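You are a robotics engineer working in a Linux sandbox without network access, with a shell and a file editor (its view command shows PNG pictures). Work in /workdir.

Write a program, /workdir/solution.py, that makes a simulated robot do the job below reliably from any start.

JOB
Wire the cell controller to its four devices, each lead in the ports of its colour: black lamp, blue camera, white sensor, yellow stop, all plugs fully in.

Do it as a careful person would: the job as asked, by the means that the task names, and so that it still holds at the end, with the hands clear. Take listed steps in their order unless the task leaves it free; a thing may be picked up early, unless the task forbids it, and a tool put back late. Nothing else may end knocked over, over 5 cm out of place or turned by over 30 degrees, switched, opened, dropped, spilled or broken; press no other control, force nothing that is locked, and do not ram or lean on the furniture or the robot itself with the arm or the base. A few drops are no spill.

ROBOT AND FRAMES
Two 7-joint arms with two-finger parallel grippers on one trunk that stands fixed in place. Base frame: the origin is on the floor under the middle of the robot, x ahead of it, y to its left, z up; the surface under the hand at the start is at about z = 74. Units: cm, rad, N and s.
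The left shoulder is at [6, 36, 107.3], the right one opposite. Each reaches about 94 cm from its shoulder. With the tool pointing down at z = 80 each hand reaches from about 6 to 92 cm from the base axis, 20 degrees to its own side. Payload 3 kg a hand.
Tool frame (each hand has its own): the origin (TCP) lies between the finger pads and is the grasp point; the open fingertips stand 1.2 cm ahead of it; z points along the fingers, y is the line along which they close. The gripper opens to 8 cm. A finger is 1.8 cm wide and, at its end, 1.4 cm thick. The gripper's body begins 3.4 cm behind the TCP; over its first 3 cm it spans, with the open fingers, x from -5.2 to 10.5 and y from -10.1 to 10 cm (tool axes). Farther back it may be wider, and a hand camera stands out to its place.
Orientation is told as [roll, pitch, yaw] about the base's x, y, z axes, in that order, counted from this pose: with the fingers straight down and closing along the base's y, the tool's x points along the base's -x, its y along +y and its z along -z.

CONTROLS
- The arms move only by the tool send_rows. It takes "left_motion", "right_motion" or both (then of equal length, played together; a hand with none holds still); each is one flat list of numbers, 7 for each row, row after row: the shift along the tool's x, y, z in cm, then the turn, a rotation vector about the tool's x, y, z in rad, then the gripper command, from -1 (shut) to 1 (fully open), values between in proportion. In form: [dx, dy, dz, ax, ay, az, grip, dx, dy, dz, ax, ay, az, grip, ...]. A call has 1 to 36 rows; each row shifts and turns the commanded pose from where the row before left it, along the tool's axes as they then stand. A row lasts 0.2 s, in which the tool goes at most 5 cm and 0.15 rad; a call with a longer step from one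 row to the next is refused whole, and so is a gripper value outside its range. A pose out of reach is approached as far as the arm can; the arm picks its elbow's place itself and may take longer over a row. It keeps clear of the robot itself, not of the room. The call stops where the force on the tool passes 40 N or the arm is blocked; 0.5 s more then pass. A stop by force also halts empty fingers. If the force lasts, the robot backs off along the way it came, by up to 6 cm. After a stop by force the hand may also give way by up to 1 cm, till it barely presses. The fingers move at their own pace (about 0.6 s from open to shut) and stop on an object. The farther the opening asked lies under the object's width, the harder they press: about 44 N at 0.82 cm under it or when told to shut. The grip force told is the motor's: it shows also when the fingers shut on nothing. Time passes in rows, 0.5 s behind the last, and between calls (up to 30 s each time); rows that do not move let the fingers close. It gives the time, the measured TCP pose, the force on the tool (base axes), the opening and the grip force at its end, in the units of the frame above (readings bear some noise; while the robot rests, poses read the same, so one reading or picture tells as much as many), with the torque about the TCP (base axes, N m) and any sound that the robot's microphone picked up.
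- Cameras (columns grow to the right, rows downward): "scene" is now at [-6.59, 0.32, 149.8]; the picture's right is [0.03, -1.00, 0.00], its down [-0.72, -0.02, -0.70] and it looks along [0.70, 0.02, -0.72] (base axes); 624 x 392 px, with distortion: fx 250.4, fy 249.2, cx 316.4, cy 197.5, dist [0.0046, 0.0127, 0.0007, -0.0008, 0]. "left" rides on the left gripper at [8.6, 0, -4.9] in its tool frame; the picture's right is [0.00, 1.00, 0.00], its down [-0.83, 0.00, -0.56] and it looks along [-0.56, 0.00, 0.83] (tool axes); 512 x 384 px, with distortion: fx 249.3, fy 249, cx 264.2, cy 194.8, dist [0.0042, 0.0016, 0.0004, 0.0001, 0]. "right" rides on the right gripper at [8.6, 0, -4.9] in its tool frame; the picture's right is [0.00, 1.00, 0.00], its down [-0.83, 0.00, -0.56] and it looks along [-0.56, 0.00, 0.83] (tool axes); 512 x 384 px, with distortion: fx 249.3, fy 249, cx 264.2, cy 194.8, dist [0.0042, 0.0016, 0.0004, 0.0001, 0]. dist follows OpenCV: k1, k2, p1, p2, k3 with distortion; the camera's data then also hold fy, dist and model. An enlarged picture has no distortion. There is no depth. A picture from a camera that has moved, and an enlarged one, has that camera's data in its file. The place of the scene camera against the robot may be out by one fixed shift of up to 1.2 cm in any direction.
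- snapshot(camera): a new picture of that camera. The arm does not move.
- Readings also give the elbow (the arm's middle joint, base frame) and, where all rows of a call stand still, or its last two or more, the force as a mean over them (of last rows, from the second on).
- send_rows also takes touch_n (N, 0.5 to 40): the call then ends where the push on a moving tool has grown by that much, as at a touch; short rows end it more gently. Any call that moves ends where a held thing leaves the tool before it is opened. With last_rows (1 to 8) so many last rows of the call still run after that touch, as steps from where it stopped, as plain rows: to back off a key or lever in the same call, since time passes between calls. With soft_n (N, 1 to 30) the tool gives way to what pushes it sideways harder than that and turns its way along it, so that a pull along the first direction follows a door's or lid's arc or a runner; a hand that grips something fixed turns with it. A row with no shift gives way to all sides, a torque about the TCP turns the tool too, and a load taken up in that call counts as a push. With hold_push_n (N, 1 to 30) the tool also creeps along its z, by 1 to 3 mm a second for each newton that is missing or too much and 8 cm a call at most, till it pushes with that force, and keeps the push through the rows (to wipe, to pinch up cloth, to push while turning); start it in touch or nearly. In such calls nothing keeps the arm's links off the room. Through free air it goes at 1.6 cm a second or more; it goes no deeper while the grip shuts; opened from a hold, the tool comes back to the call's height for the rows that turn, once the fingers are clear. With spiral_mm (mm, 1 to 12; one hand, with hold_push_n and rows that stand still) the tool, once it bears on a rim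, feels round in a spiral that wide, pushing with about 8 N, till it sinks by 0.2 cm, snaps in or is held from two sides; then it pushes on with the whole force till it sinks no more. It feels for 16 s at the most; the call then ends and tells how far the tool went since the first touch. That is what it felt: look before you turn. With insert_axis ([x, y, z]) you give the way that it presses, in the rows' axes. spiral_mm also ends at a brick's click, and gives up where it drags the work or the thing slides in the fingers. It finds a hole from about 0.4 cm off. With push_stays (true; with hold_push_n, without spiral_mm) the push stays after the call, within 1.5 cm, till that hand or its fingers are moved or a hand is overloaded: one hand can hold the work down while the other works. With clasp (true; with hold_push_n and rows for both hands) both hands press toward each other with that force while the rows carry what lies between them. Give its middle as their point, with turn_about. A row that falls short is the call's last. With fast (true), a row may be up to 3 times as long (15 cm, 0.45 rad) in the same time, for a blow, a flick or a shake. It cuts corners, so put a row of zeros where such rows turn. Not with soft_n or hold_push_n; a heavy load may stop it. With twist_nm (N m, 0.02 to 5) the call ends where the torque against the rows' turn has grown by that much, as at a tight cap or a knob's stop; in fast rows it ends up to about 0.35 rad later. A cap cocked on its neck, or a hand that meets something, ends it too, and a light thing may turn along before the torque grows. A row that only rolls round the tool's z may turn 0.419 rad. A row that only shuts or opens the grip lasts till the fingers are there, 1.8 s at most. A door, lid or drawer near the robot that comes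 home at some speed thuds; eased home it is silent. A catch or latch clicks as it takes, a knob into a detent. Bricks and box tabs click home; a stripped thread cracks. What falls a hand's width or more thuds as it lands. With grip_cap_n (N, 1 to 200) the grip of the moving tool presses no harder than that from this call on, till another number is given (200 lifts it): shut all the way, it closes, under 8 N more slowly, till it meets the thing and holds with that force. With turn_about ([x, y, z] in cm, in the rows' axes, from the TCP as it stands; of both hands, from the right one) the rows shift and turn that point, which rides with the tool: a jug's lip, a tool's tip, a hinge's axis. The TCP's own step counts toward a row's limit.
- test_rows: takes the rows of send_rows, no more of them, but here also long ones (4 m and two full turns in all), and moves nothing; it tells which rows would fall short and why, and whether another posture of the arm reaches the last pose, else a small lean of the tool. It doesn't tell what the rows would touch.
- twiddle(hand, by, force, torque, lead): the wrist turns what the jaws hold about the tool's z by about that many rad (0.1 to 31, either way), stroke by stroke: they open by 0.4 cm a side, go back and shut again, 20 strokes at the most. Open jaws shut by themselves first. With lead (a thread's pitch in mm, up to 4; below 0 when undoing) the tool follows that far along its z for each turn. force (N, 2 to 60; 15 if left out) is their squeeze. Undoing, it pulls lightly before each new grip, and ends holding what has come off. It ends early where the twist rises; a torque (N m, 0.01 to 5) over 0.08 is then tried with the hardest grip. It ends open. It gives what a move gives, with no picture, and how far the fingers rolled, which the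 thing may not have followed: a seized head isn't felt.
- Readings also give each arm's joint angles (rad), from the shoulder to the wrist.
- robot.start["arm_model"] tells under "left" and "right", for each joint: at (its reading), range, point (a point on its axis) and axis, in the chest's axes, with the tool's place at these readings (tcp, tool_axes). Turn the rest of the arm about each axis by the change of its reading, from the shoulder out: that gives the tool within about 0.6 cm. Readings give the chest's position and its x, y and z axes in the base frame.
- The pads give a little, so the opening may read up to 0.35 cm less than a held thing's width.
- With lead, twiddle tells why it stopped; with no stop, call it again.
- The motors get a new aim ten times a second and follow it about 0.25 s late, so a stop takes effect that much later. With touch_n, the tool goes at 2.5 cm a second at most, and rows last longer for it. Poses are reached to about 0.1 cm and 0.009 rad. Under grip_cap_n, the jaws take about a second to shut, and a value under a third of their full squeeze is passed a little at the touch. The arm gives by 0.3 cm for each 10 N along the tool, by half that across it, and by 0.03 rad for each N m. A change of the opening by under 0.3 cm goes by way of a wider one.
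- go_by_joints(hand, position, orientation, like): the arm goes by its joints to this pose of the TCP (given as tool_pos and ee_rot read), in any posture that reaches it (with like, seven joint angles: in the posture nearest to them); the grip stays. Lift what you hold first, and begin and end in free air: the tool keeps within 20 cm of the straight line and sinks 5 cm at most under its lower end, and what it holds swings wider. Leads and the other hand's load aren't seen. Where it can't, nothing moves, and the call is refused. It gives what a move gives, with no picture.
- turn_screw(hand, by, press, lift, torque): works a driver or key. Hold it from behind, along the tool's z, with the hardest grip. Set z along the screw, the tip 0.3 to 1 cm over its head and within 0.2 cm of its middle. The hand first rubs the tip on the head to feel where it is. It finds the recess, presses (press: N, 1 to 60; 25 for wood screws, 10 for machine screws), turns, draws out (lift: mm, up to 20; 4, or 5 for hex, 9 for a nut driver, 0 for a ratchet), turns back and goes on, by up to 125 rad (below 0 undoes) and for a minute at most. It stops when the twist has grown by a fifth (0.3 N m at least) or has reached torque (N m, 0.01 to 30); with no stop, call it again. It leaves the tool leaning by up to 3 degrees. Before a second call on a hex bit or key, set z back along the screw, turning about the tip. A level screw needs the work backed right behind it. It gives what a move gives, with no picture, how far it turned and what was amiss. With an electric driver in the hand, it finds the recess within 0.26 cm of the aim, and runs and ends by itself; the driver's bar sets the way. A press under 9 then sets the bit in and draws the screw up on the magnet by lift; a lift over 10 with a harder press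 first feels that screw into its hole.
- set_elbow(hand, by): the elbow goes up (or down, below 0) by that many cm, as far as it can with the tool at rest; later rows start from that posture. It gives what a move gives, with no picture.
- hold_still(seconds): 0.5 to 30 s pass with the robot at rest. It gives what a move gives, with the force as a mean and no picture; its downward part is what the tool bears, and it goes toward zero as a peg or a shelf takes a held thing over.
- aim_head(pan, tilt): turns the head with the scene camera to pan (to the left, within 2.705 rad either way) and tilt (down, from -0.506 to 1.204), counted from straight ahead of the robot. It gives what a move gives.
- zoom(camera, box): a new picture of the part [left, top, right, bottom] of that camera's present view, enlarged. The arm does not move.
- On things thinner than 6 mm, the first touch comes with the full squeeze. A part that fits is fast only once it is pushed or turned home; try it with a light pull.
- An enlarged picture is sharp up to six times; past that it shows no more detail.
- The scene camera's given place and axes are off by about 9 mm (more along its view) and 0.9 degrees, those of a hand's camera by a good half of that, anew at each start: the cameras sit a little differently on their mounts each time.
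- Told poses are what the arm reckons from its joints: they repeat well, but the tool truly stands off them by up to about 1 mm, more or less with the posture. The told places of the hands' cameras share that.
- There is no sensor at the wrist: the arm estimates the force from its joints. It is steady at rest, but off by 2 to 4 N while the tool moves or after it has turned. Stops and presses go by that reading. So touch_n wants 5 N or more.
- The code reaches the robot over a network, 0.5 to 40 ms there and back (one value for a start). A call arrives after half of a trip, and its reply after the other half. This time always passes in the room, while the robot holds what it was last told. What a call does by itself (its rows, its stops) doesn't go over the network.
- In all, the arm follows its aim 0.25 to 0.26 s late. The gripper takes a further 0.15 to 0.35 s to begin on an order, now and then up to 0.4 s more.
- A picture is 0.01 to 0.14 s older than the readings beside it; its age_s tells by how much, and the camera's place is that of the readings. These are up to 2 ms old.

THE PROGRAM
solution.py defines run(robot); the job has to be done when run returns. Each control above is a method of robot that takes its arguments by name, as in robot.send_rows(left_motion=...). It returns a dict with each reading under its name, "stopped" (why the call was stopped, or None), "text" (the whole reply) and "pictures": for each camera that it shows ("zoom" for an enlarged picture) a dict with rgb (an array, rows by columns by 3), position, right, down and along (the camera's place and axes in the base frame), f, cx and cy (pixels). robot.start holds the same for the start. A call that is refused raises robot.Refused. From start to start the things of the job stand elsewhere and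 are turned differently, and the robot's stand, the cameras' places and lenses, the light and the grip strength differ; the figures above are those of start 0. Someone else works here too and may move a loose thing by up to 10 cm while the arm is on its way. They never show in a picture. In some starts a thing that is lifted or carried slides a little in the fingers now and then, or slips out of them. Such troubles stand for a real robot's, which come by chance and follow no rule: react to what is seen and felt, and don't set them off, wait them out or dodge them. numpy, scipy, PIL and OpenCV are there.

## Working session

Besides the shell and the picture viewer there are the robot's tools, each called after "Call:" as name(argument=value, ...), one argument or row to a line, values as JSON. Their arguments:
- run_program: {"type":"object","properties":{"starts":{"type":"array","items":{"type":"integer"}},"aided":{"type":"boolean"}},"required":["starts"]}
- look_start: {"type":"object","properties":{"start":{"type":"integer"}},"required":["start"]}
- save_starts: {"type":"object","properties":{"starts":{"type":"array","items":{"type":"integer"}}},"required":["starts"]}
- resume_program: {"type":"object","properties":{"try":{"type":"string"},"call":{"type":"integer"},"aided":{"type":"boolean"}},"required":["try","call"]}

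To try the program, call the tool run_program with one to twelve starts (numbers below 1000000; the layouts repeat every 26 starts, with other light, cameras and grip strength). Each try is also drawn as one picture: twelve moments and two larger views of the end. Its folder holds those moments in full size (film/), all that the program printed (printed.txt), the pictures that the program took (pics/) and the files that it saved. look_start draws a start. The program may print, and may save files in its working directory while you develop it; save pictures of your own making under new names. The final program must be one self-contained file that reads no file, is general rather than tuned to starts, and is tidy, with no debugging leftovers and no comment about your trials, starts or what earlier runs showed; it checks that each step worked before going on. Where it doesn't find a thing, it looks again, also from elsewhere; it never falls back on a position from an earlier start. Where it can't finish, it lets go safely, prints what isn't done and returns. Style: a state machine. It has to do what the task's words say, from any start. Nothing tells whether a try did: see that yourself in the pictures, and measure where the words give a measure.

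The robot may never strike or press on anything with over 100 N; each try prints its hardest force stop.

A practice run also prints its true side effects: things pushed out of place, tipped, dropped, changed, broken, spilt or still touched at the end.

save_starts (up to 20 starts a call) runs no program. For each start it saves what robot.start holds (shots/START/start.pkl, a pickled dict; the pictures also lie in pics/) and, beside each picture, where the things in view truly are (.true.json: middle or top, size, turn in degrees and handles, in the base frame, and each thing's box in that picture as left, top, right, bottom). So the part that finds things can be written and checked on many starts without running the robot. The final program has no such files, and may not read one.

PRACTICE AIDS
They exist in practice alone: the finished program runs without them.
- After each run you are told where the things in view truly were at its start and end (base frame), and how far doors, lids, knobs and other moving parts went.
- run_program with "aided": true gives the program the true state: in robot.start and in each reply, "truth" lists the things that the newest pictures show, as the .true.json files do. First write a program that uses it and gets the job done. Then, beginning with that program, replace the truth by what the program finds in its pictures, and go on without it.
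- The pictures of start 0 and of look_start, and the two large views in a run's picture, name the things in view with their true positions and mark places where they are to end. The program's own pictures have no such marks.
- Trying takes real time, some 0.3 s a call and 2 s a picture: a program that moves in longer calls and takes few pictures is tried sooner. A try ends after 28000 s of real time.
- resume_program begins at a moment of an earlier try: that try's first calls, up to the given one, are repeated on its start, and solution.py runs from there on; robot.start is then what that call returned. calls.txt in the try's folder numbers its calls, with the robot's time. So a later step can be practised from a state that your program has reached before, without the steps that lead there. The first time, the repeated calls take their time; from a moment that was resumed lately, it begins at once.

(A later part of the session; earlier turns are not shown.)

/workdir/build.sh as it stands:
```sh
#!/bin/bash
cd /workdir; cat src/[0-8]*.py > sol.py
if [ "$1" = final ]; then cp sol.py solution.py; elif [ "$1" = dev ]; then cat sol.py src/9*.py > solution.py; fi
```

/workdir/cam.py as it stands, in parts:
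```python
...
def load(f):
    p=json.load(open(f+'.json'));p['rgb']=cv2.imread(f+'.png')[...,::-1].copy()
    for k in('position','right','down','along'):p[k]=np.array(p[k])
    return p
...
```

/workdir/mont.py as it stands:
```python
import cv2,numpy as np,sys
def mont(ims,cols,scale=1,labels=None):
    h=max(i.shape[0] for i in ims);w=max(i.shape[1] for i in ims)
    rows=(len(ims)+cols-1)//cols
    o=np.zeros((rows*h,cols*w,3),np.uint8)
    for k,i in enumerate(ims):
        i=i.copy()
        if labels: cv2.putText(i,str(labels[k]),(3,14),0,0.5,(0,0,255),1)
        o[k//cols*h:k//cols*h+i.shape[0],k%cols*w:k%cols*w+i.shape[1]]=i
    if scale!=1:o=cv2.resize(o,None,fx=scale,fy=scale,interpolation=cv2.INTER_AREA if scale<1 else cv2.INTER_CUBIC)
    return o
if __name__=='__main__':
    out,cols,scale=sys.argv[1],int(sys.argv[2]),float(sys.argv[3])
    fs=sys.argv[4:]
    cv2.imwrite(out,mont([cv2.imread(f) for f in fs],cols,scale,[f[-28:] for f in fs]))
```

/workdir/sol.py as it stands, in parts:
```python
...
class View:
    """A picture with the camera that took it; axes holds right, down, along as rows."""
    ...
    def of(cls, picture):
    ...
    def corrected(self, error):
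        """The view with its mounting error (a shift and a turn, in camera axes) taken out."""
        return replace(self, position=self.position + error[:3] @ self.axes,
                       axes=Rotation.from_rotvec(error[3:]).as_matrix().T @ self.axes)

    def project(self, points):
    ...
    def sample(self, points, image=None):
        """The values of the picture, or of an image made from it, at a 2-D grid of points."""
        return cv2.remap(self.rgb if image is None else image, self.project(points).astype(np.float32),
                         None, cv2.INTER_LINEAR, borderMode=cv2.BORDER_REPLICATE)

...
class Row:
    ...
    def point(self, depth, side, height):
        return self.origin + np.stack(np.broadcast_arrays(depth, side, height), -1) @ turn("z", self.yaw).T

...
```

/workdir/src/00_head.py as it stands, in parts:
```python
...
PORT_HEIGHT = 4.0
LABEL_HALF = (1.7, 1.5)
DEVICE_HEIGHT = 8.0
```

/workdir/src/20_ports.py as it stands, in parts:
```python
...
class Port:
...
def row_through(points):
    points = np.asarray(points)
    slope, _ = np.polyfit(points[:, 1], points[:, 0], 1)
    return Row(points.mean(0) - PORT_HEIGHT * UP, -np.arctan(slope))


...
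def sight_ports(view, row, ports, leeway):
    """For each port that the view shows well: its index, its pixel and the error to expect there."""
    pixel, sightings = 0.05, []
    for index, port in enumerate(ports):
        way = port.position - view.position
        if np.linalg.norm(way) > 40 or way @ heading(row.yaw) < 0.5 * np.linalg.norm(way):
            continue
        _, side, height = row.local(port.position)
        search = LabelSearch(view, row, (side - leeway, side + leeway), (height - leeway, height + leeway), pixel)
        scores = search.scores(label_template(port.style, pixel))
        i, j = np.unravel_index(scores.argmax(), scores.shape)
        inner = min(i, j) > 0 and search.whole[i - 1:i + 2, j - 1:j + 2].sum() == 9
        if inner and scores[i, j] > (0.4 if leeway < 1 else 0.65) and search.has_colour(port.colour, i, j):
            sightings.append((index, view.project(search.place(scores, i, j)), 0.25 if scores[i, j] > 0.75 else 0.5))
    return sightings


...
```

```bash
cd /workdir && sed -i 's/LABEL_HALF = (1.7, 1.5)/LABEL_HALF = (1.6, 1.4)/; s/DEVICE_HEIGHT = 8.0/DEVICE_HEIGHT = 8.5/' src/00_head.py && cat exp2.py && cat t_cal.py && cat solution.py && ls runs runs/007_start1 v
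```

```text
def both(a,T,g=None,step=4.5,**kw):
    T={h:(np.array(p,float),rpy2R(R) if np.ndim(R)==1 else R) for h,(p,R) in T.items()}
    for h in T:
        if g is not None:a.g[h]=g
    n=max(len(a.rows(h,*T[h],a.g[h],step)) for h in T)
    a.last=a.r.send_rows(**{h+'_motion':[float(x) for r in a.rows(h,*T[h],a.g[h],step,n=n) for x in r] for h in T},**kw)
    for h in T:a.cmd[h]=T[h] if not a.last['stopped'] else a.meas(h)
    e=max(np.linalg.norm(a.meas(h)[0]-T[h][0]) for h in T)
    if e>.3 or a.last['stopped']:print('ERR',e,a.last['stopped'],T)
def survey(a,name):
    from itertools import product
    for i,(y0,y1) in enumerate([(-3,46),(-46,3)]):
        k=a.r.start['pictures']['scene']
        P=np.array(list(product([28,77],[y0+a.yc,y1+a.yc],[74]))+[[77,a.yc,81]])-k['position']
        u=k['f']*(P@k['right'])/(P@k['along'])+k['cx'];v=k['f']*(P@k['down'])/(P@k['along'])+k['cy']
        r=a.r.zoom(camera='scene',box=[float(x) for x in (u.min(),v.min(),u.max(),v.max())]);a.save(name+str(i),r)
    return r['truth']
def run(robot):
    a=A(robot)
    y0=[t for t in robot.start['truth'] if t['name']=='yellow plug'][0]['centre'][0]
    a.yc=yc={58.3:-5,50.7:5,53.9:-5,51.6:5}.get(y0,0)
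    PARK={'left':([50,44,104],[0,-.2,0]),'right':([50,-44,104],[0,-.2,0])}
    k=0
    for back,side,up,roll,pitch,yaw in [(16,0,19,0,0.05,0),(18,-11,11,0.25,-.4,.6),(19,0,7,0,-.55,0),(18,11,11,-.25,-.4,-.6),(28,0,13,0,-.45,0)]:
        R=Rot.from_euler('z',yaw).as_matrix()@Rot.from_euler('x',roll).as_matrix()@rpy2R([0,pitch,0])
        both(a,{h:(np.array([77-back,yc+s*16+side,78+up])-R@[8.6,0,-4.9],R) for h,s in(('left',1),('right',-1))})
        l0=a.last
        a.last=robot.hold_still(seconds=.5)
        for h in('left','right'):a.save(f'cal{k}{h}',robot.snapshot(camera=h))
        k+=1
    both(a,PARK)
    T=survey(a,'sa')
    w=sorted([t['centre'] for t in T if t['name']=='white plug'],key=lambda c:c[1]);ym=(w[0][1]+w[1][1])/2
    pose=lambda x,z,p=-.45:{h:([x,ym+s*12.5,z],[0,p,0]) for h,s in(('left',1),('right',-1))}
    both(a,pose(70,82),g=1)
    both(a,pose(75.3,78,-.53),step=2)
    both(a,pose(75.3,75.6,-.53),step=.5,touch_n=10)
    both(a,pose(63,75.6),step=1.5)
    both(a,pose(65,82))
    both(a,PARK)
    T=survey(a,'sb')
from sol import *
import sol,pickle,time
np.set_printoptions(precision=3,suppress=True,linewidth=200)
oa=sol.adjust
def adj(*a):
    r=oa(*a);print('  misfit',round(r[2],2),[len(s) for s in a[1]]);return r
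sol.adjust=adj
for s in (1,2,3,13):
    d=f'runs/007_start{s}/'
    L=lambda n:pickle.load(open(d+n+'.pkl','rb'))
    st=pickle.load(open(f'shots/{s}/start.pkl','rb'))
    t=time.time()
    ports=spot_ports([View.of(st['pictures'][h]) for h in HANDS])
    print(s,[(p.style[:3],p.position[:2].round(1).tolist()) for p in ports],time.time()-t)
    shots=[(h,View.of(L(f'cal{k}{h}')[0]['pictures'][h])) for h in HANDS for k in range(5)]
    t=time.time();r=calibrate(shots,ports)
    if r is None:print('FAIL');continue
    print(r[0],time.time()-t);print(np.array(sorted([p.position for p in r[1]],key=lambda p:p[1])).T)
    pickle.dump(r[0],open(d+'err.pkl','wb'))
    for h in HANDS:
        M=[]
        for k in range(5):
            p,rd=L(f'cal{k}{h}');v=View.of(p['pictures'][h]);R=Rotation.from_euler('xyz',rd[h+'_ee_rot']).as_matrix()@FINGERS_DOWN
            M.append(np.r_[(v.position-rd[h+'_tool_pos'])@R,(v.axes@R)[2],(v.axes@R)[0]])
        print('  mount',np.mean(M,0),np.std(M,0))
import numpy as np, cv2, pickle, time
from scipy.spatial.transform import Rotation as Rot
R0=np.diag([-1.,1,-1])
def rpy2R(r): return Rot.from_euler('xyz',r).as_matrix()@R0
def R2rpy(R): return Rot.from_matrix(R@R0.T).as_euler('xyz')
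class A:
    def __init__(s,robot):
        s.r=robot; s.last=robot.start
        s.cmd={h:[np.array(s.last[h+'_tool_pos'],float),rpy2R(s.last[h+'_ee_rot'])] for h in('left','right')}
        s.g={h:s.last[h+'_finger_gap']/4-1 for h in('left','right')}
        for h in s.g:
            s.g[h]=min(1,s.g[h]) if s.last[h+'_finger_force']<5 else -1
        s.n=0
    def meas(s,h): return np.array(s.last[h+'_tool_pos'],float),rpy2R(s.last[h+'_ee_rot'])
    def pose(s,h): return s.cmd[h]
    def rows(s,h,p,R,g,step,rs=0.14,n=None):
        p0,Ra=s.pose(h)
        rv=Rot.from_matrix(Ra.T@R).as_rotvec()
        n=n or max(1,int(np.ceil(max(np.linalg.norm(p-p0)/step,np.linalg.norm(rv)/rs))))
        rows=[];Rc=Ra
        for i in range(n):
            rows.append(list(Rc.T@(p-p0)/n)+list(rv/n)+[g]); Rc=Rc@Rot.from_rotvec(rv/n).as_matrix()
        return rows
    def go(s,h,p=None,R=None,g=None,step=4,n=None,**kw):
        p0,Ra=s.pose(h)
        p=p0 if p is None else np.array(p,float)
        R=Ra if R is None else (rpy2R(R) if np.ndim(R)==1 else R)
        if g is not None:s.g[h]=g
        rows=s.rows(h,p,R,s.g[h],step,n=n)
        for i in range(0,len(rows),36):
            s.last=s.r.send_rows(**{h+'_motion':[float(x) for r in rows[i:i+36] for x in r]},**kw)
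            if s.last['stopped']:break
        l=s.last
        s.cmd[h]=s.meas(h) if (l['stopped'] or 'hold_push_n' in kw or 'soft_n' in kw) else (p,R)
        ex={k:v for k,v in l.items() if not k.startswith(('left','right','chest','head')) and k not in('text','time','stopped','truth','pictures')}
        if ex:print('   EXTRA',ex)
        print('go',h,np.round(p,2),np.round(R2rpy(R),3),'->',l[h+'_tool_pos'],l[h+'_ee_rot'],'F',l[h+'_force'],'gap',l[h+'_finger_gap'],l[h+'_finger_force'],l['stopped'],'t',l['time'])
        return s.last
    def zoom(s,h,P,size,name=None):
        p,R=s.meas(h);c=p+R@[8.6,0,-4.9];q=np.array([[0,1,0],[-.8268,0,-.5625],[-.5625,0,.8268]])@R.T@(np.array(P)-c)
        k=s.r.start['pictures'].get(h) or dict(f=249.3,cx=264.2,cy=194.8)
        u,v=k['f']*q[0]/q[2]+k['cx'],k['f']*q[1]/q[2]+k['cy'];w=k['f']*size/q[2]/2
        u=np.clip(u,w,512-w);v=np.clip(v,.75*w,384-.75*w)
        r=s.r.zoom(camera=h,box=[float(x) for x in(u-w,v-.75*w,u+w,v+.75*w)])
        if 'truth' in r: print('   ',[(t['name'][:3],t['centre'],t['yaw'],t['tilt']) for t in r['truth'] if 'plug' in t['name'] and np.linalg.norm(np.array(t['centre'])-P)<8])
        return r
    def save(s,name,r):
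        pickle.dump((r,{k:v for k,v in s.last.items() if k!='pictures'}),open(name+'.pkl','wb'))
def both(a,T,g=None,step=4.5,**kw):
    T={h:(np.array(p,float),rpy2R(R) if np.ndim(R)==1 else R) for h,(p,R) in T.items()}
    for h in T:
        if g is not None:a.g[h]=g
    n=max(len(a.rows(h,*T[h],a.g[h],step)) for h in T)
    a.last=a.r.send_rows(**{h+'_motion':[float(x) for r in a.rows(h,*T[h],a.g[h],step,n=n) for x in r] for h in T},**kw)
    for h in T:a.cmd[h]=T[h] if not a.last['stopped'] else a.meas(h)
    e=max(np.linalg.norm(a.meas(h)[0]-T[h][0]) for h in T)
    if e>.3 or a.last['stopped']:print('ERR',e,a.last['stopped'],T)
def survey(a,name):
    from itertools import product
    for i,(y0,y1) in enumerate([(-3,46),(-46,3)]):
        k=a.r.start['pictures']['scene']
        P=np.array(list(product([28,77],[y0+a.yc,y1+a.yc],[74]))+[[77,a.yc,81]])-k['position']
        u=k['f']*(P@k['right'])/(P@k['along'])+k['cx'];v=k['f']*(P@k['down'])/(P@k['along'])+k['cy']
        r=a.r.zoom(camera='scene',box=[float(x) for x in (u.min(),v.min(),u.max(),v.max())]);a.save(name+str(i),r)
    return r['truth']
def run(robot):
    a=A(robot)
    y0=[t for t in robot.start['truth'] if t['name']=='yellow plug'][0]['centre'][0]
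    a.yc=yc={58.3:-5,50.7:5,53.9:-5,51.6:5}.get(y0,0)
    PARK={'left':([50,44,104],[0,-.2,0]),'right':([50,-44,104],[0,-.2,0])}
    k=0
    for back,side,up,roll,pitch,yaw in [(16,0,19,0,0.05,0),(18,-11,11,0.25,-.4,.6),(19,0,7,0,-.55,0),(18,11,11,-.25,-.4,-.6),(28,0,13,0,-.45,0)]:
        R=Rot.from_euler('z',yaw).as_matrix()@Rot.from_euler('x',roll).as_matrix()@rpy2R([0,pitch,0])
        both(a,{h:(np.array([77-back,yc+s*16+side,78+up])-R@[8.6,0,-4.9],R) for h,s in(('left',1),('right',-1))})
        l0=a.last
        a.last=robot.hold_still(seconds=.5)
        for h in('left','right'):a.save(f'cal{k}{h}',robot.snapshot(camera=h))
        k+=1
    both(a,PARK)
    T=survey(a,'sa')
    w=sorted([t['centre'] for t in T if t['name']=='white plug'],key=lambda c:c[1]);ym=(w[0][1]+w[1][1])/2
    pose=lambda x,z,p=-.45:{h:([x,ym+s*12.5,z],[0,p,0]) for h,s in(('left',1),('right',-1))}
    both(a,pose(70,82),g=1)
    both(a,pose(75.3,78,-.53),step=2)
    both(a,pose(75.3,75.6,-.53),step=.5,touch_n=10)
    both(a,pose(63,75.6),step=1.5)
    both(a,pose(65,82))
    both(a,PARK)
    T=survey(a,'sb')
runs:
003_start0
004_start0
005_start0
006_start0
006_start14
006_start8
007_start1
007_start13
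007_start2
007_start3

runs/007_start1:
cal0left.pkl
cal0right.pkl
cal1left.pkl
cal1right.pkl
cal2left.pkl
cal2right.pkl
cal3left.pkl
cal3right.pkl
cal4left.pkl
cal4right.pkl
calls.txt
err.pkl
film
film.png
pics
printed.txt
sa0.pkl
sa1.pkl
sb0.pkl
sb1.pkl
solution.py

v:
a.png
b.png
```

View /workdir/start0/pics/000_scene.png

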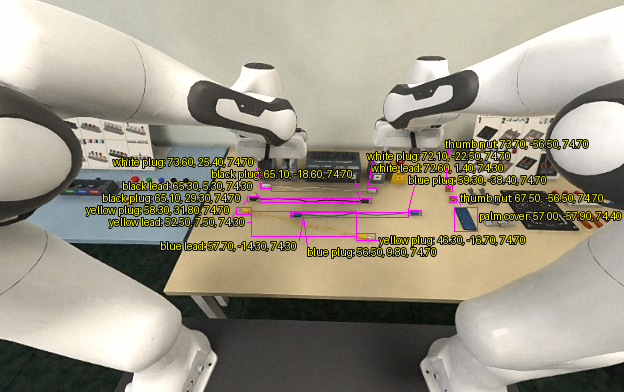

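```bash
cd /workdir && cat > v/lay.py <<'E'
import json,glob,numpy as np,cv2,sys
sys.path.insert(0,'.')
from mont import mont
ims=[]
C={'black':(0,0,0),'blue':(255,80,0),'white':(255,255,255),'yellow':(0,220,255)}
for s in range(26):
    T={}
    for f in glob.glob(f'shots/{s}/pics/*.true.json'):
        d=json.load(open(f))
        d=d if isinstance(d,list) else d.get('things',d)
        for t in d:
            T[(t['name'],tuple(t.get('centre') or t.get('top') or []))]=t
    T=list(T.values())
    pc=[t for t in T if t['name']=='palm cover']
    yc=pc[0]['centre'][1]+52.9 if pc else 0
    im=np.full((190,390,3),150,np.uint8)
    P=lambda x,y:(int(195-(y-yc)*4),int((82-x)*4))
    cv2.line(im,P(77,yc-34),P(77,yc+34),(60,60,60),2)
    for y,c in zip([30,20,8.7,3,-3,-8.7,-20,-30],'black blue blue black yellow white white yellow'.split()):cv2.circle(im,P(78,yc+y),4,C[c],-1)
    for c in C:
        pl=[t for t in T if t['name']==c+' plug']
        if len(pl)==2:cv2.line(im,P(*pl[0]['centre'][:2]),P(*pl[1]['centre'][:2]),C[c],1)
        for t in pl:
            a=np.radians(t['yaw']+90);x,y=t['centre'][:2]
            cv2.line(im,P(x-1.5*np.cos(a),y-1.5*np.sin(a)),P(x+1.5*np.cos(a),y+1.5*np.sin(a)),C[c],6)
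            if t['centre'][2]>74.85:cv2.circle(im,P(x,y),12,(0,0,255),1)
    cv2.rectangle(im,(0,0),(389,189),(0,0,0),1)
    cv2.putText(im,f'{s} yc={yc:.0f}',(3,185),0,.5,(0,0,200),1)
    ims.append(im)
cv2.imwrite('v/a.png',mont(ims,4))
E
python3 v/lay.py; python3 - <<'E'
import pickle,cv2,numpy as np,sys
sys.path.insert(0,'/workdir')
from mont import mont
ims=[]
for s in (1,2,3,13):
    for k in (0,1):
        r=pickle.load(open(f'/workdir/runs/007_start{s}/sa{k}.pkl','rb'))[0]
        ims.append(r['pictures']['zoom']['rgb'][...,::-1])
cv2.imwrite('/workdir/v/b.png',mont(ims,2))
E
```

```text
(no output)
```

View /workdir/v/a.png

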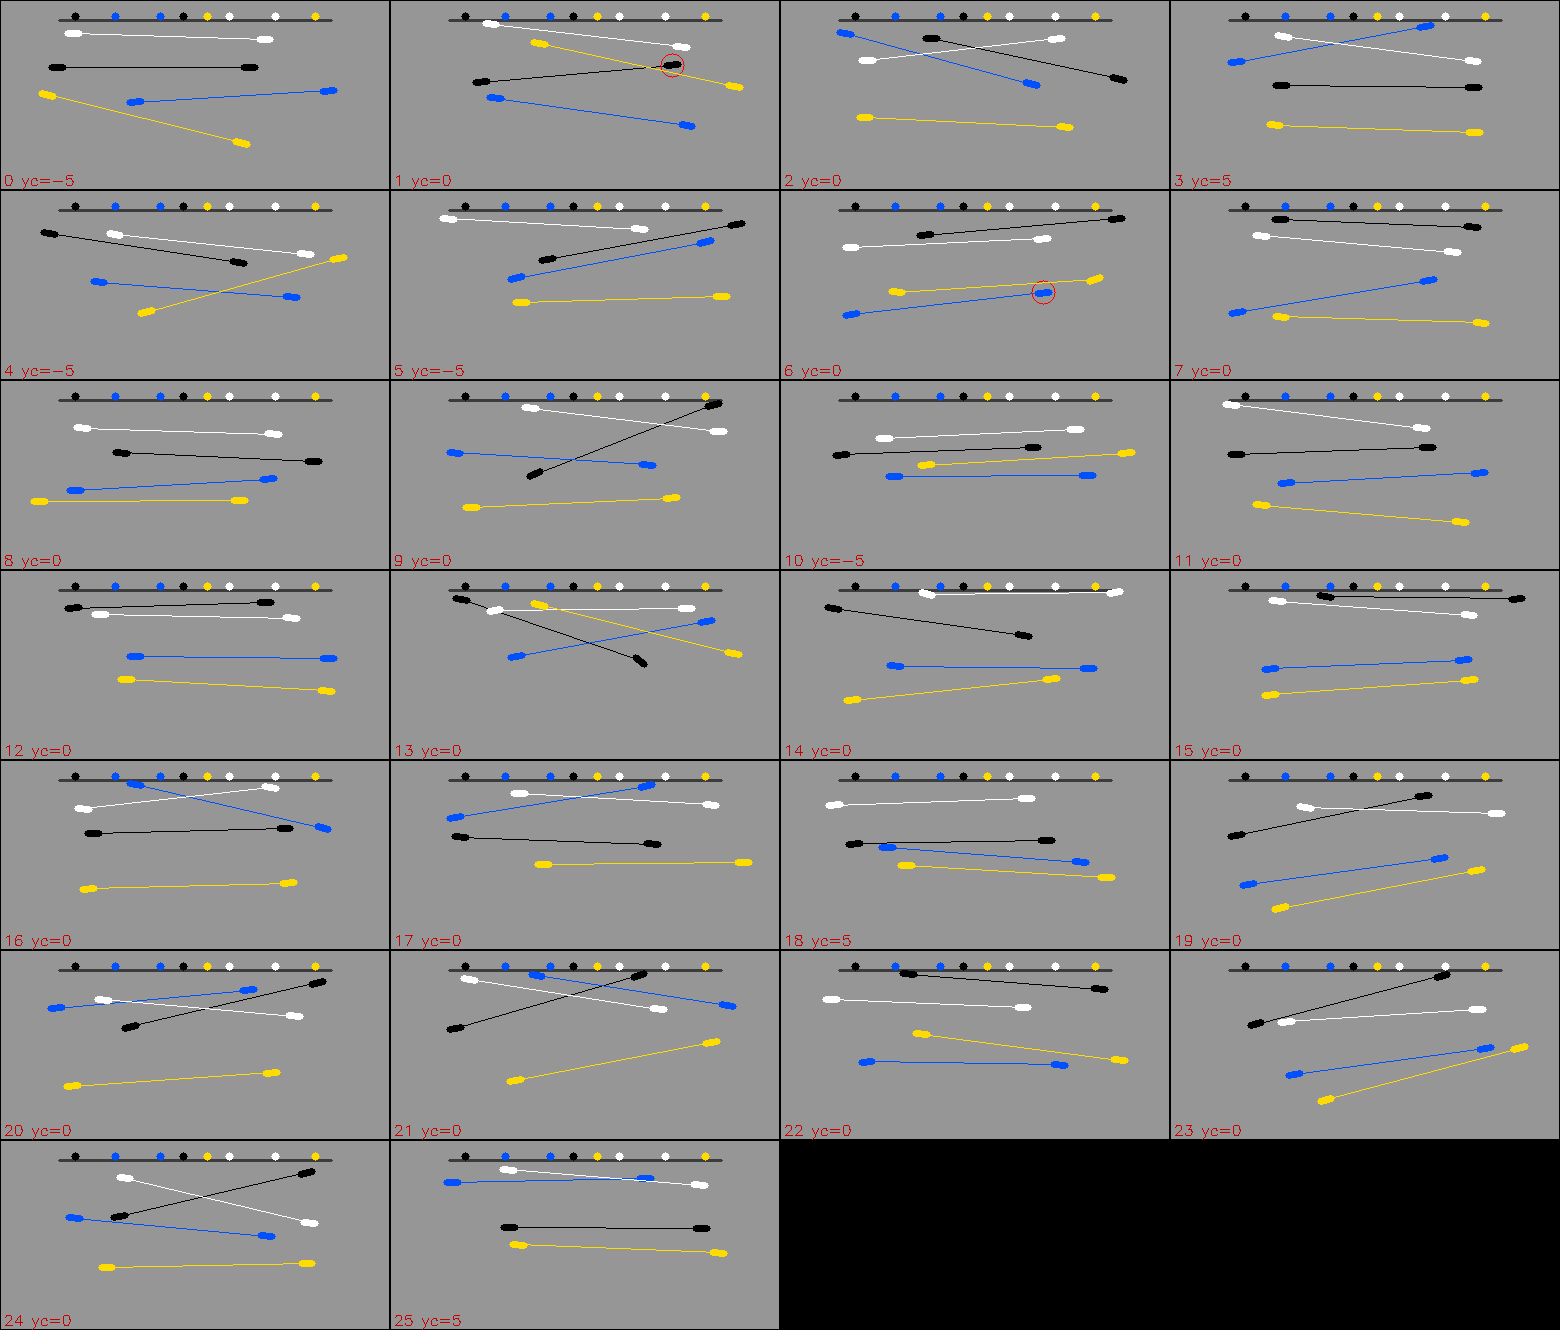

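View /workdir/v/b.png

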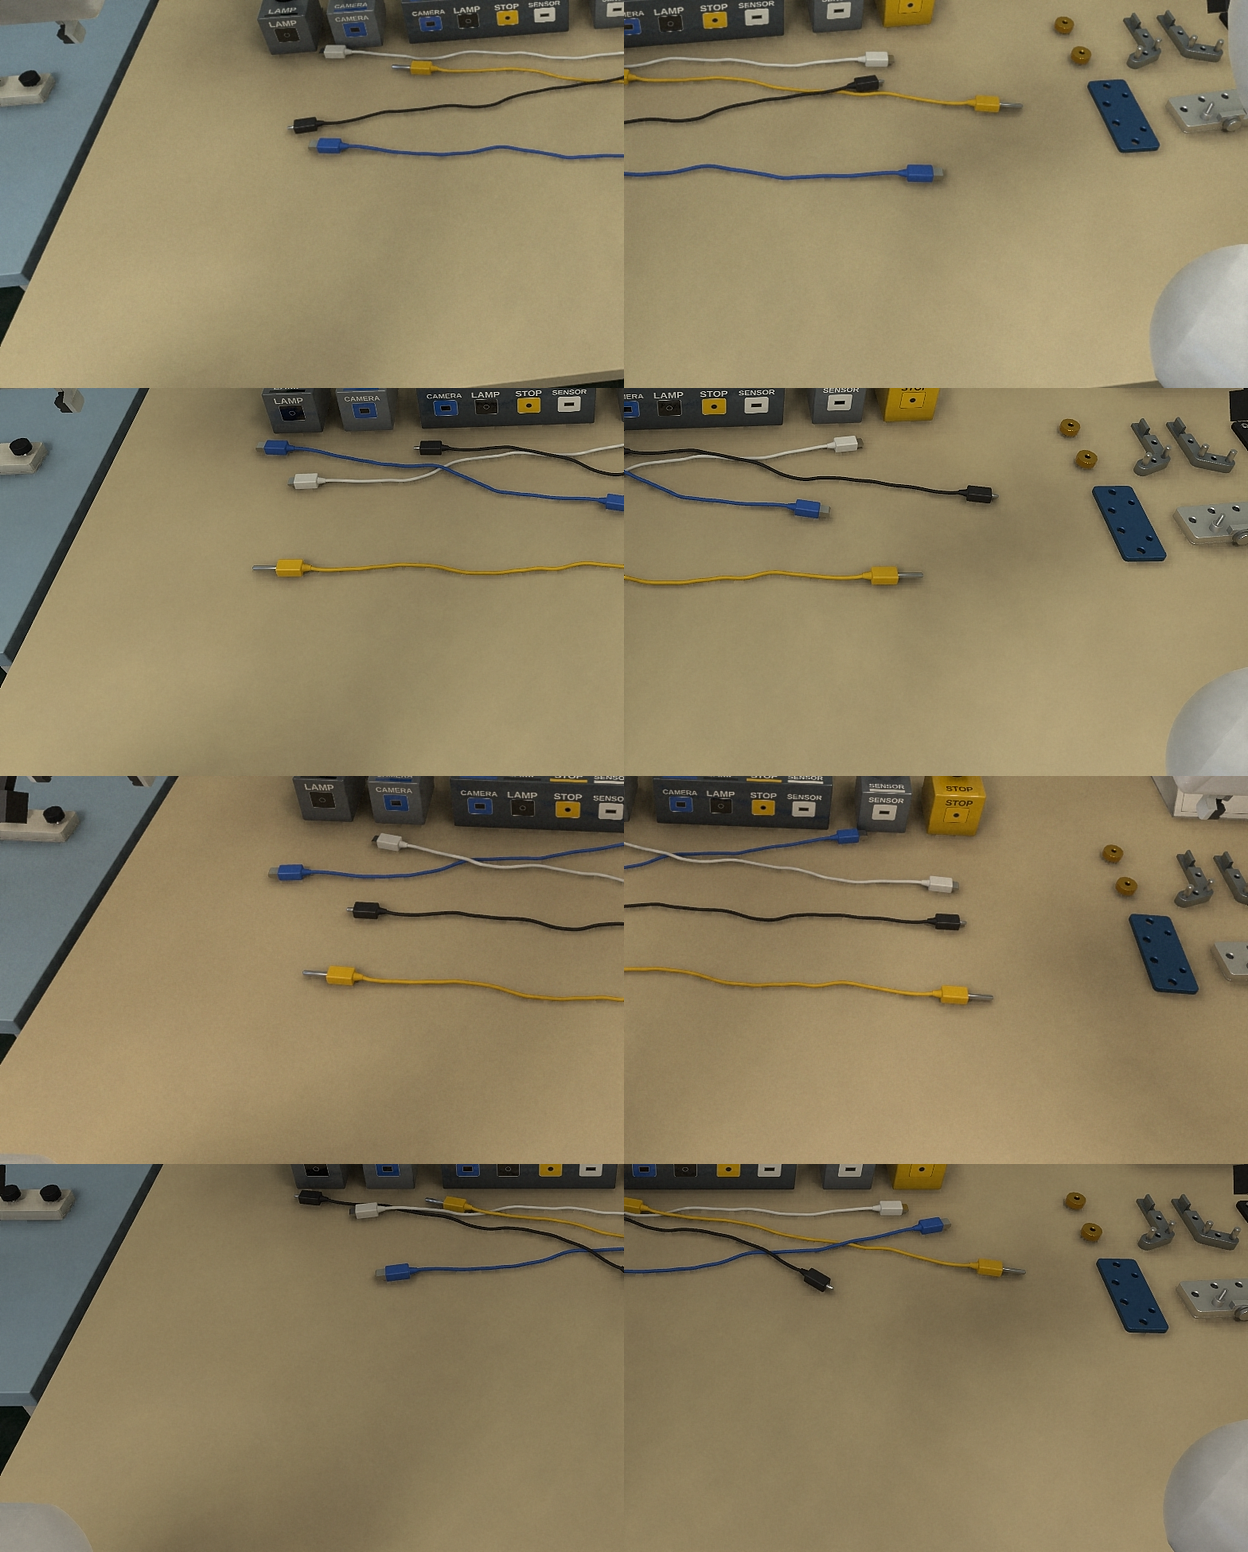

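```bash
cd /workdir && grep -h -i -m6 "short\|test" runs/00[3-6]*/printed.txt | cut -c1-420 | head -12; echo; grep -h "^go" runs/006_start8/printed.txt | cut -c1-170 | head -14; python3 - <<'E'
import pickle
s=pickle.load(open('/workdir/shots/3/start.pkl','rb'))
print([k for k in s]); m=s['arm_model']['left']; print(m if not isinstance(m,dict) else {k:m[k] for k in m})
E
ls runs/006_start8 runs/006_start0 runs/005_start0 runs/006_start14
```

```text
TEST black 0 0 0 0 0
TEST black 0.12 0 0 0 0
TEST black -0.2 0 0 0 0
TEST black 0 0.12 0 0 0
TEST black 0 -0.2 0 0 0
TEST black 0 0 0 0.06 0
TEST yellow 0 0 0 0 0
TEST yellow 0.12 0 0 0 0
TEST yellow -0.2 0 0 0 0
TEST yellow 0 0.12 0 0 0
TEST yellow 0 -0.2 0 0 0
TEST yellow 0 0 0 0.06 0

go left [45. 40. 95.] [0. 0. 0.] -> [44.96, 39.98, 95.01] [-0.002, 0.0, 0.002] F [0.0, -0.5, 0.1] gap 8.0 0.0 None t 1.4
go right [51.8 -9.5 82.7] [ 0.    -0.45  -1.571] -> [51.81, -9.61, 82.73] [0.003, -0.447, -1.579] F [-0.3, -0.4, 2.7] gap 3.59 0.1 None t 4.4
go right [51.8 -9.5 75.6] [ 0.    -0.45  -1.571] -> [51.8, -9.54, 75.59] [0.002, -0.45, -1.574] F [-2.7, 0.9, 1.7] gap 3.59 0.1 None t 5.7
go right [51.8 -9.5 75.6] [ 0.    -0.45  -1.571] -> [51.79, -9.55, 75.58] [0.002, -0.45, -1.574] F [-2.8, 0.5, 1.8] gap 1.62 43.7 None t 6.8
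go right [51.8 -9.5 79.7] [ 0.    -0.45  -1.571] -> [51.77, -9.48, 79.72] [0.002, -0.45, -1.574] F [-1.9, 2.1, 1.6] gap 1.62 43.1 None t 7.9
go right [ 62.   -25.    78.88] [ 0.   -0.45  0.  ] -> [61.97, -24.98, 78.93] [-0.002, -0.452, 0.003] F [-0.4, 0.4, 0.1] gap 1.61 44.0 None t 10.8
go right [ 71.4  -25.    78.88] [ 0.   -0.45  0.  ] -> [71.33, -25.04, 78.89] [0.0, -0.449, 0.0] F [0.0, 0.8, -0.5] gap 1.61 44.3 None t 12.1
go right [ 75.7  -25.    78.88] [ 0.   -0.45  0.  ] -> [75.06, -24.97, 78.94] [0.0, -0.443, 0.002] F [-1.6, 0.0, 0.5] gap 1.61 44.0 stopped in row 18 (right hand): the fo
go right [ 71.   -25.    78.88] [ 0.   -0.45  0.  ] -> [71.03, -25.08, 78.94] [0.002, -0.452, -0.005] F [-0.2, -0.9, 0.4] gap 1.61 43.9 None t 18.3
go right [ 71.4  -24.88  78.88] [ 0.   -0.45  0.  ] -> [71.4, -25.0, 78.87] [0.004, -0.459, -0.005] F [-0.8, -1.3, 0.9] gap 1.61 44.7 None t 19.0
go right [ 75.7  -24.88  78.88] [ 0.   -0.45  0.  ] -> [75.08, -24.94, 78.91] [0.002, -0.452, -0.003] F [-2.7, 1.8, 0.1] gap 1.61 44.1 stopped in row 18 (right hand): the
go right [ 71.   -24.88  78.88] [ 0.   -0.45  0.  ] -> [70.99, -24.87, 78.97] [-0.005, -0.461, -0.002] F [0.3, 0.2, 0.1] gap 1.61 44.5 None t 25.3
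go right [ 71.4  -25.2   78.88] [ 0.   -0.45  0.  ] -> [71.4, -25.19, 78.95] [-0.005, -0.459, -0.002] F [0.6, 0.1, -0.8] gap 1.61 43.8 None t 26.0
go right [ 75.7  -25.2   78.88] [ 0.   -0.45  0.  ] -> [75.08, -24.94, 78.91] [-0.007, -0.449, 0.004] F [-16.7, 3.0, 2.0] gap 1.61 43.9 None t 30.1
['stopped', 'text', 'time', 'left_tool_pos', 'left_ee_rot', 'left_force', 'left_torque', 'left_finger_gap', 'left_finger_force', 'left_joint angles', 'left_elbow', 'right_tool_pos', 'right_ee_rot', 'right_force', 'right_torque', 'right_finger_gap', 'right_finger_force', 'right_joint angles', 'right_elbow', 'chest position', 'chest axes', 'head pan, tilt', 'pictures', 'arm_model']
{'at': [0.08988, -0.0192, 0.12811, 1.9998, 0.00279, 1.16064, 0.21607], 'range': [[-2.86234, 2.86234], [-1.72788, 1.72788], [-2.86234, 2.86234], [0.10472, 3.03687], [-2.86234, 2.86234], [-0.57596, 3.12414], [-3.64774, 2.07694]], 'point': [[6.0, 36.0, 0.0], [6.0, 36.0, 0.0], [5.4, 36.05, 31.59], [13.45, 34.27, 31.75], [51.05, 25.96, 24.01], [51.05, 25.96, 24.01], [59.64, 24.06, 13.31]], 'axis': [[0.0, 0.0, -1.0], [0.0898, 0.996, 0.0], [0.0191, -0.0017, -0.9998], [0.2163, 0.9763, 0.0024], [-0.8956, 0.1974, 0.3986], [0.2153, 0.9766, -0.0001], [-0.0002, 0.0001, 1.0]], 'slides': [False, False, False, False, False, False, False], 'tcp': [59.65, 24.06, 3.31], 'tool_axes': [[-1.0, 0.0009, -0.0002], [0.0009, 1.0, -0.0001], [0.0002, -0.0001, -1.0]]}
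runs/005_start0:
calls.txt
film
film.png
pics
printed.txt
solution.py

runs/006_start0:
calls.txt
film
film.png
pics
printed.txt
solution.py

runs/006_start14:
calls.txt
film
film.png
pics
printed.txt
solution.py

runs/006_start8:
calls.txt
film
film.png
pics
printed.txt
solution.py
```

```bash
cd /workdir && cat > src/30_survey.py <<'E'


# ---------------------------------------------------------------- leads

def calibrate_head(views, row, ports):
    """The head camera's mounting error, from the ports that its views show, or None."""
    error = np.zeros(6)
    for leeway in (5.0, 0.6):
        sightings = [sight_ports(view.corrected(error), row, ports, leeway) for view in views]
        if len({index for seen in sightings for index, _, _ in seen}) < 4:
            return None

        def cost(x):
            parts = [(view.corrected(x).project(ports[index].position) - pixel) / sigma
                     for view, seen in zip(views, sightings) for index, pixel, sigma in seen]
            return np.concatenate(parts + [x / [0.5, 0.5, 0.9, 0.012, 0.012, 0.012]])

        error = least_squares(cost, error, x_scale="jac", loss="soft_l1", f_scale=2.0).x
    return error
E
python3 - <<'E'
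import re
p='/workdir/src/20_ports.py';s=open(p).read()
s=s.replace("if np.linalg.norm(way) > 40 or way @","if np.linalg.norm(way) > 0.16 * view.focal[0] or way @")
open(p,'w').write(s)
E
./build.sh; cat > tlib.py <<'E'
from sol import *
import sol,pickle,time
from mont import mont
np.set_printoptions(precision=3,suppress=True,linewidth=200)
def true_ports(yc):
    return [Port(c,'yellow on yellow' if y==-30 else c,np.array([77,yc+y,78.])) for y,c in zip([30,20,8.7,3,-3,-8.7,-20,-30],'black blue blue black yellow white white yellow'.split())]
def old(s,n):
    R=[pickle.load(open(f'runs/007_start{s}/{n}{k}.pkl','rb'))[0] for k in (0,1)]
    return [View.of(r['pictures']['zoom']) for r in R],sum((r['truth'] for r in R),[])
def show(name,im): cv2.imwrite(name,np.clip(im,0,255).astype(np.uint8)[...,::-1])
u8=lambda im:np.ascontiguousarray(np.clip(im,0,255).astype(np.uint8))
E
cat > t1.py <<'E'
from tlib import *
ims=[]
for s,yc in((1,0),(2,0),(3,5),(13,0)):
    ports=true_ports(yc);row=row_through([p.position for p in ports])
    for n in('sa','sb'):
        V,T=old(s,n);t=time.time();e=calibrate_head(V,row,ports);print(s,e,time.time()-t,V[0].focal)
        if e is None:continue
        V=[v.corrected(e) for v in V];print([len(sight_ports(v,row,ports,.6)) for v in V])
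        side,depth=np.meshgrid(np.arange(48,-48,-.125),np.arange(3,-40,-.125))
        G=row.point(depth,side,0.)
        im=np.where((side>0)[...,None],V[0].sample(G),V[1].sample(G))
        ims.append(u8(im))
show('v/a.png',mont(ims,2))
E
python3 t1.py
```

```text
1 [ 0.228 -0.066 -0.124  0.004  0.011  0.006] 1.1201062202453613 [717. 717.]
[5, 3]
1 [ 0.226 -0.068 -0.088  0.004  0.012  0.006] 0.967756986618042 [717. 717.]
[5, 3]
2 [ 0.266 -0.042  0.842  0.002  0.014  0.004] 0.9794611930847168 [773.6 773.6]
[5, 5]
2 [ 0.325 -0.042  0.83   0.002  0.014  0.004] 0.9503428936004639 [773.6 773.6]
[6, 5]
3 [ 0.603 -0.231  1.676  0.017 -0.    -0.002] 0.954918384552002 [817.7 817.7]
[5, 6]
3 [ 0.628 -0.231  1.675  0.017 -0.001 -0.002] 0.9651765823364258 [817.7 817.7]
[5, 6]
13 None 0.596682071685791 [792.4 792.4]
13 None 0.6016921997070312 [792.4 792.4]
```

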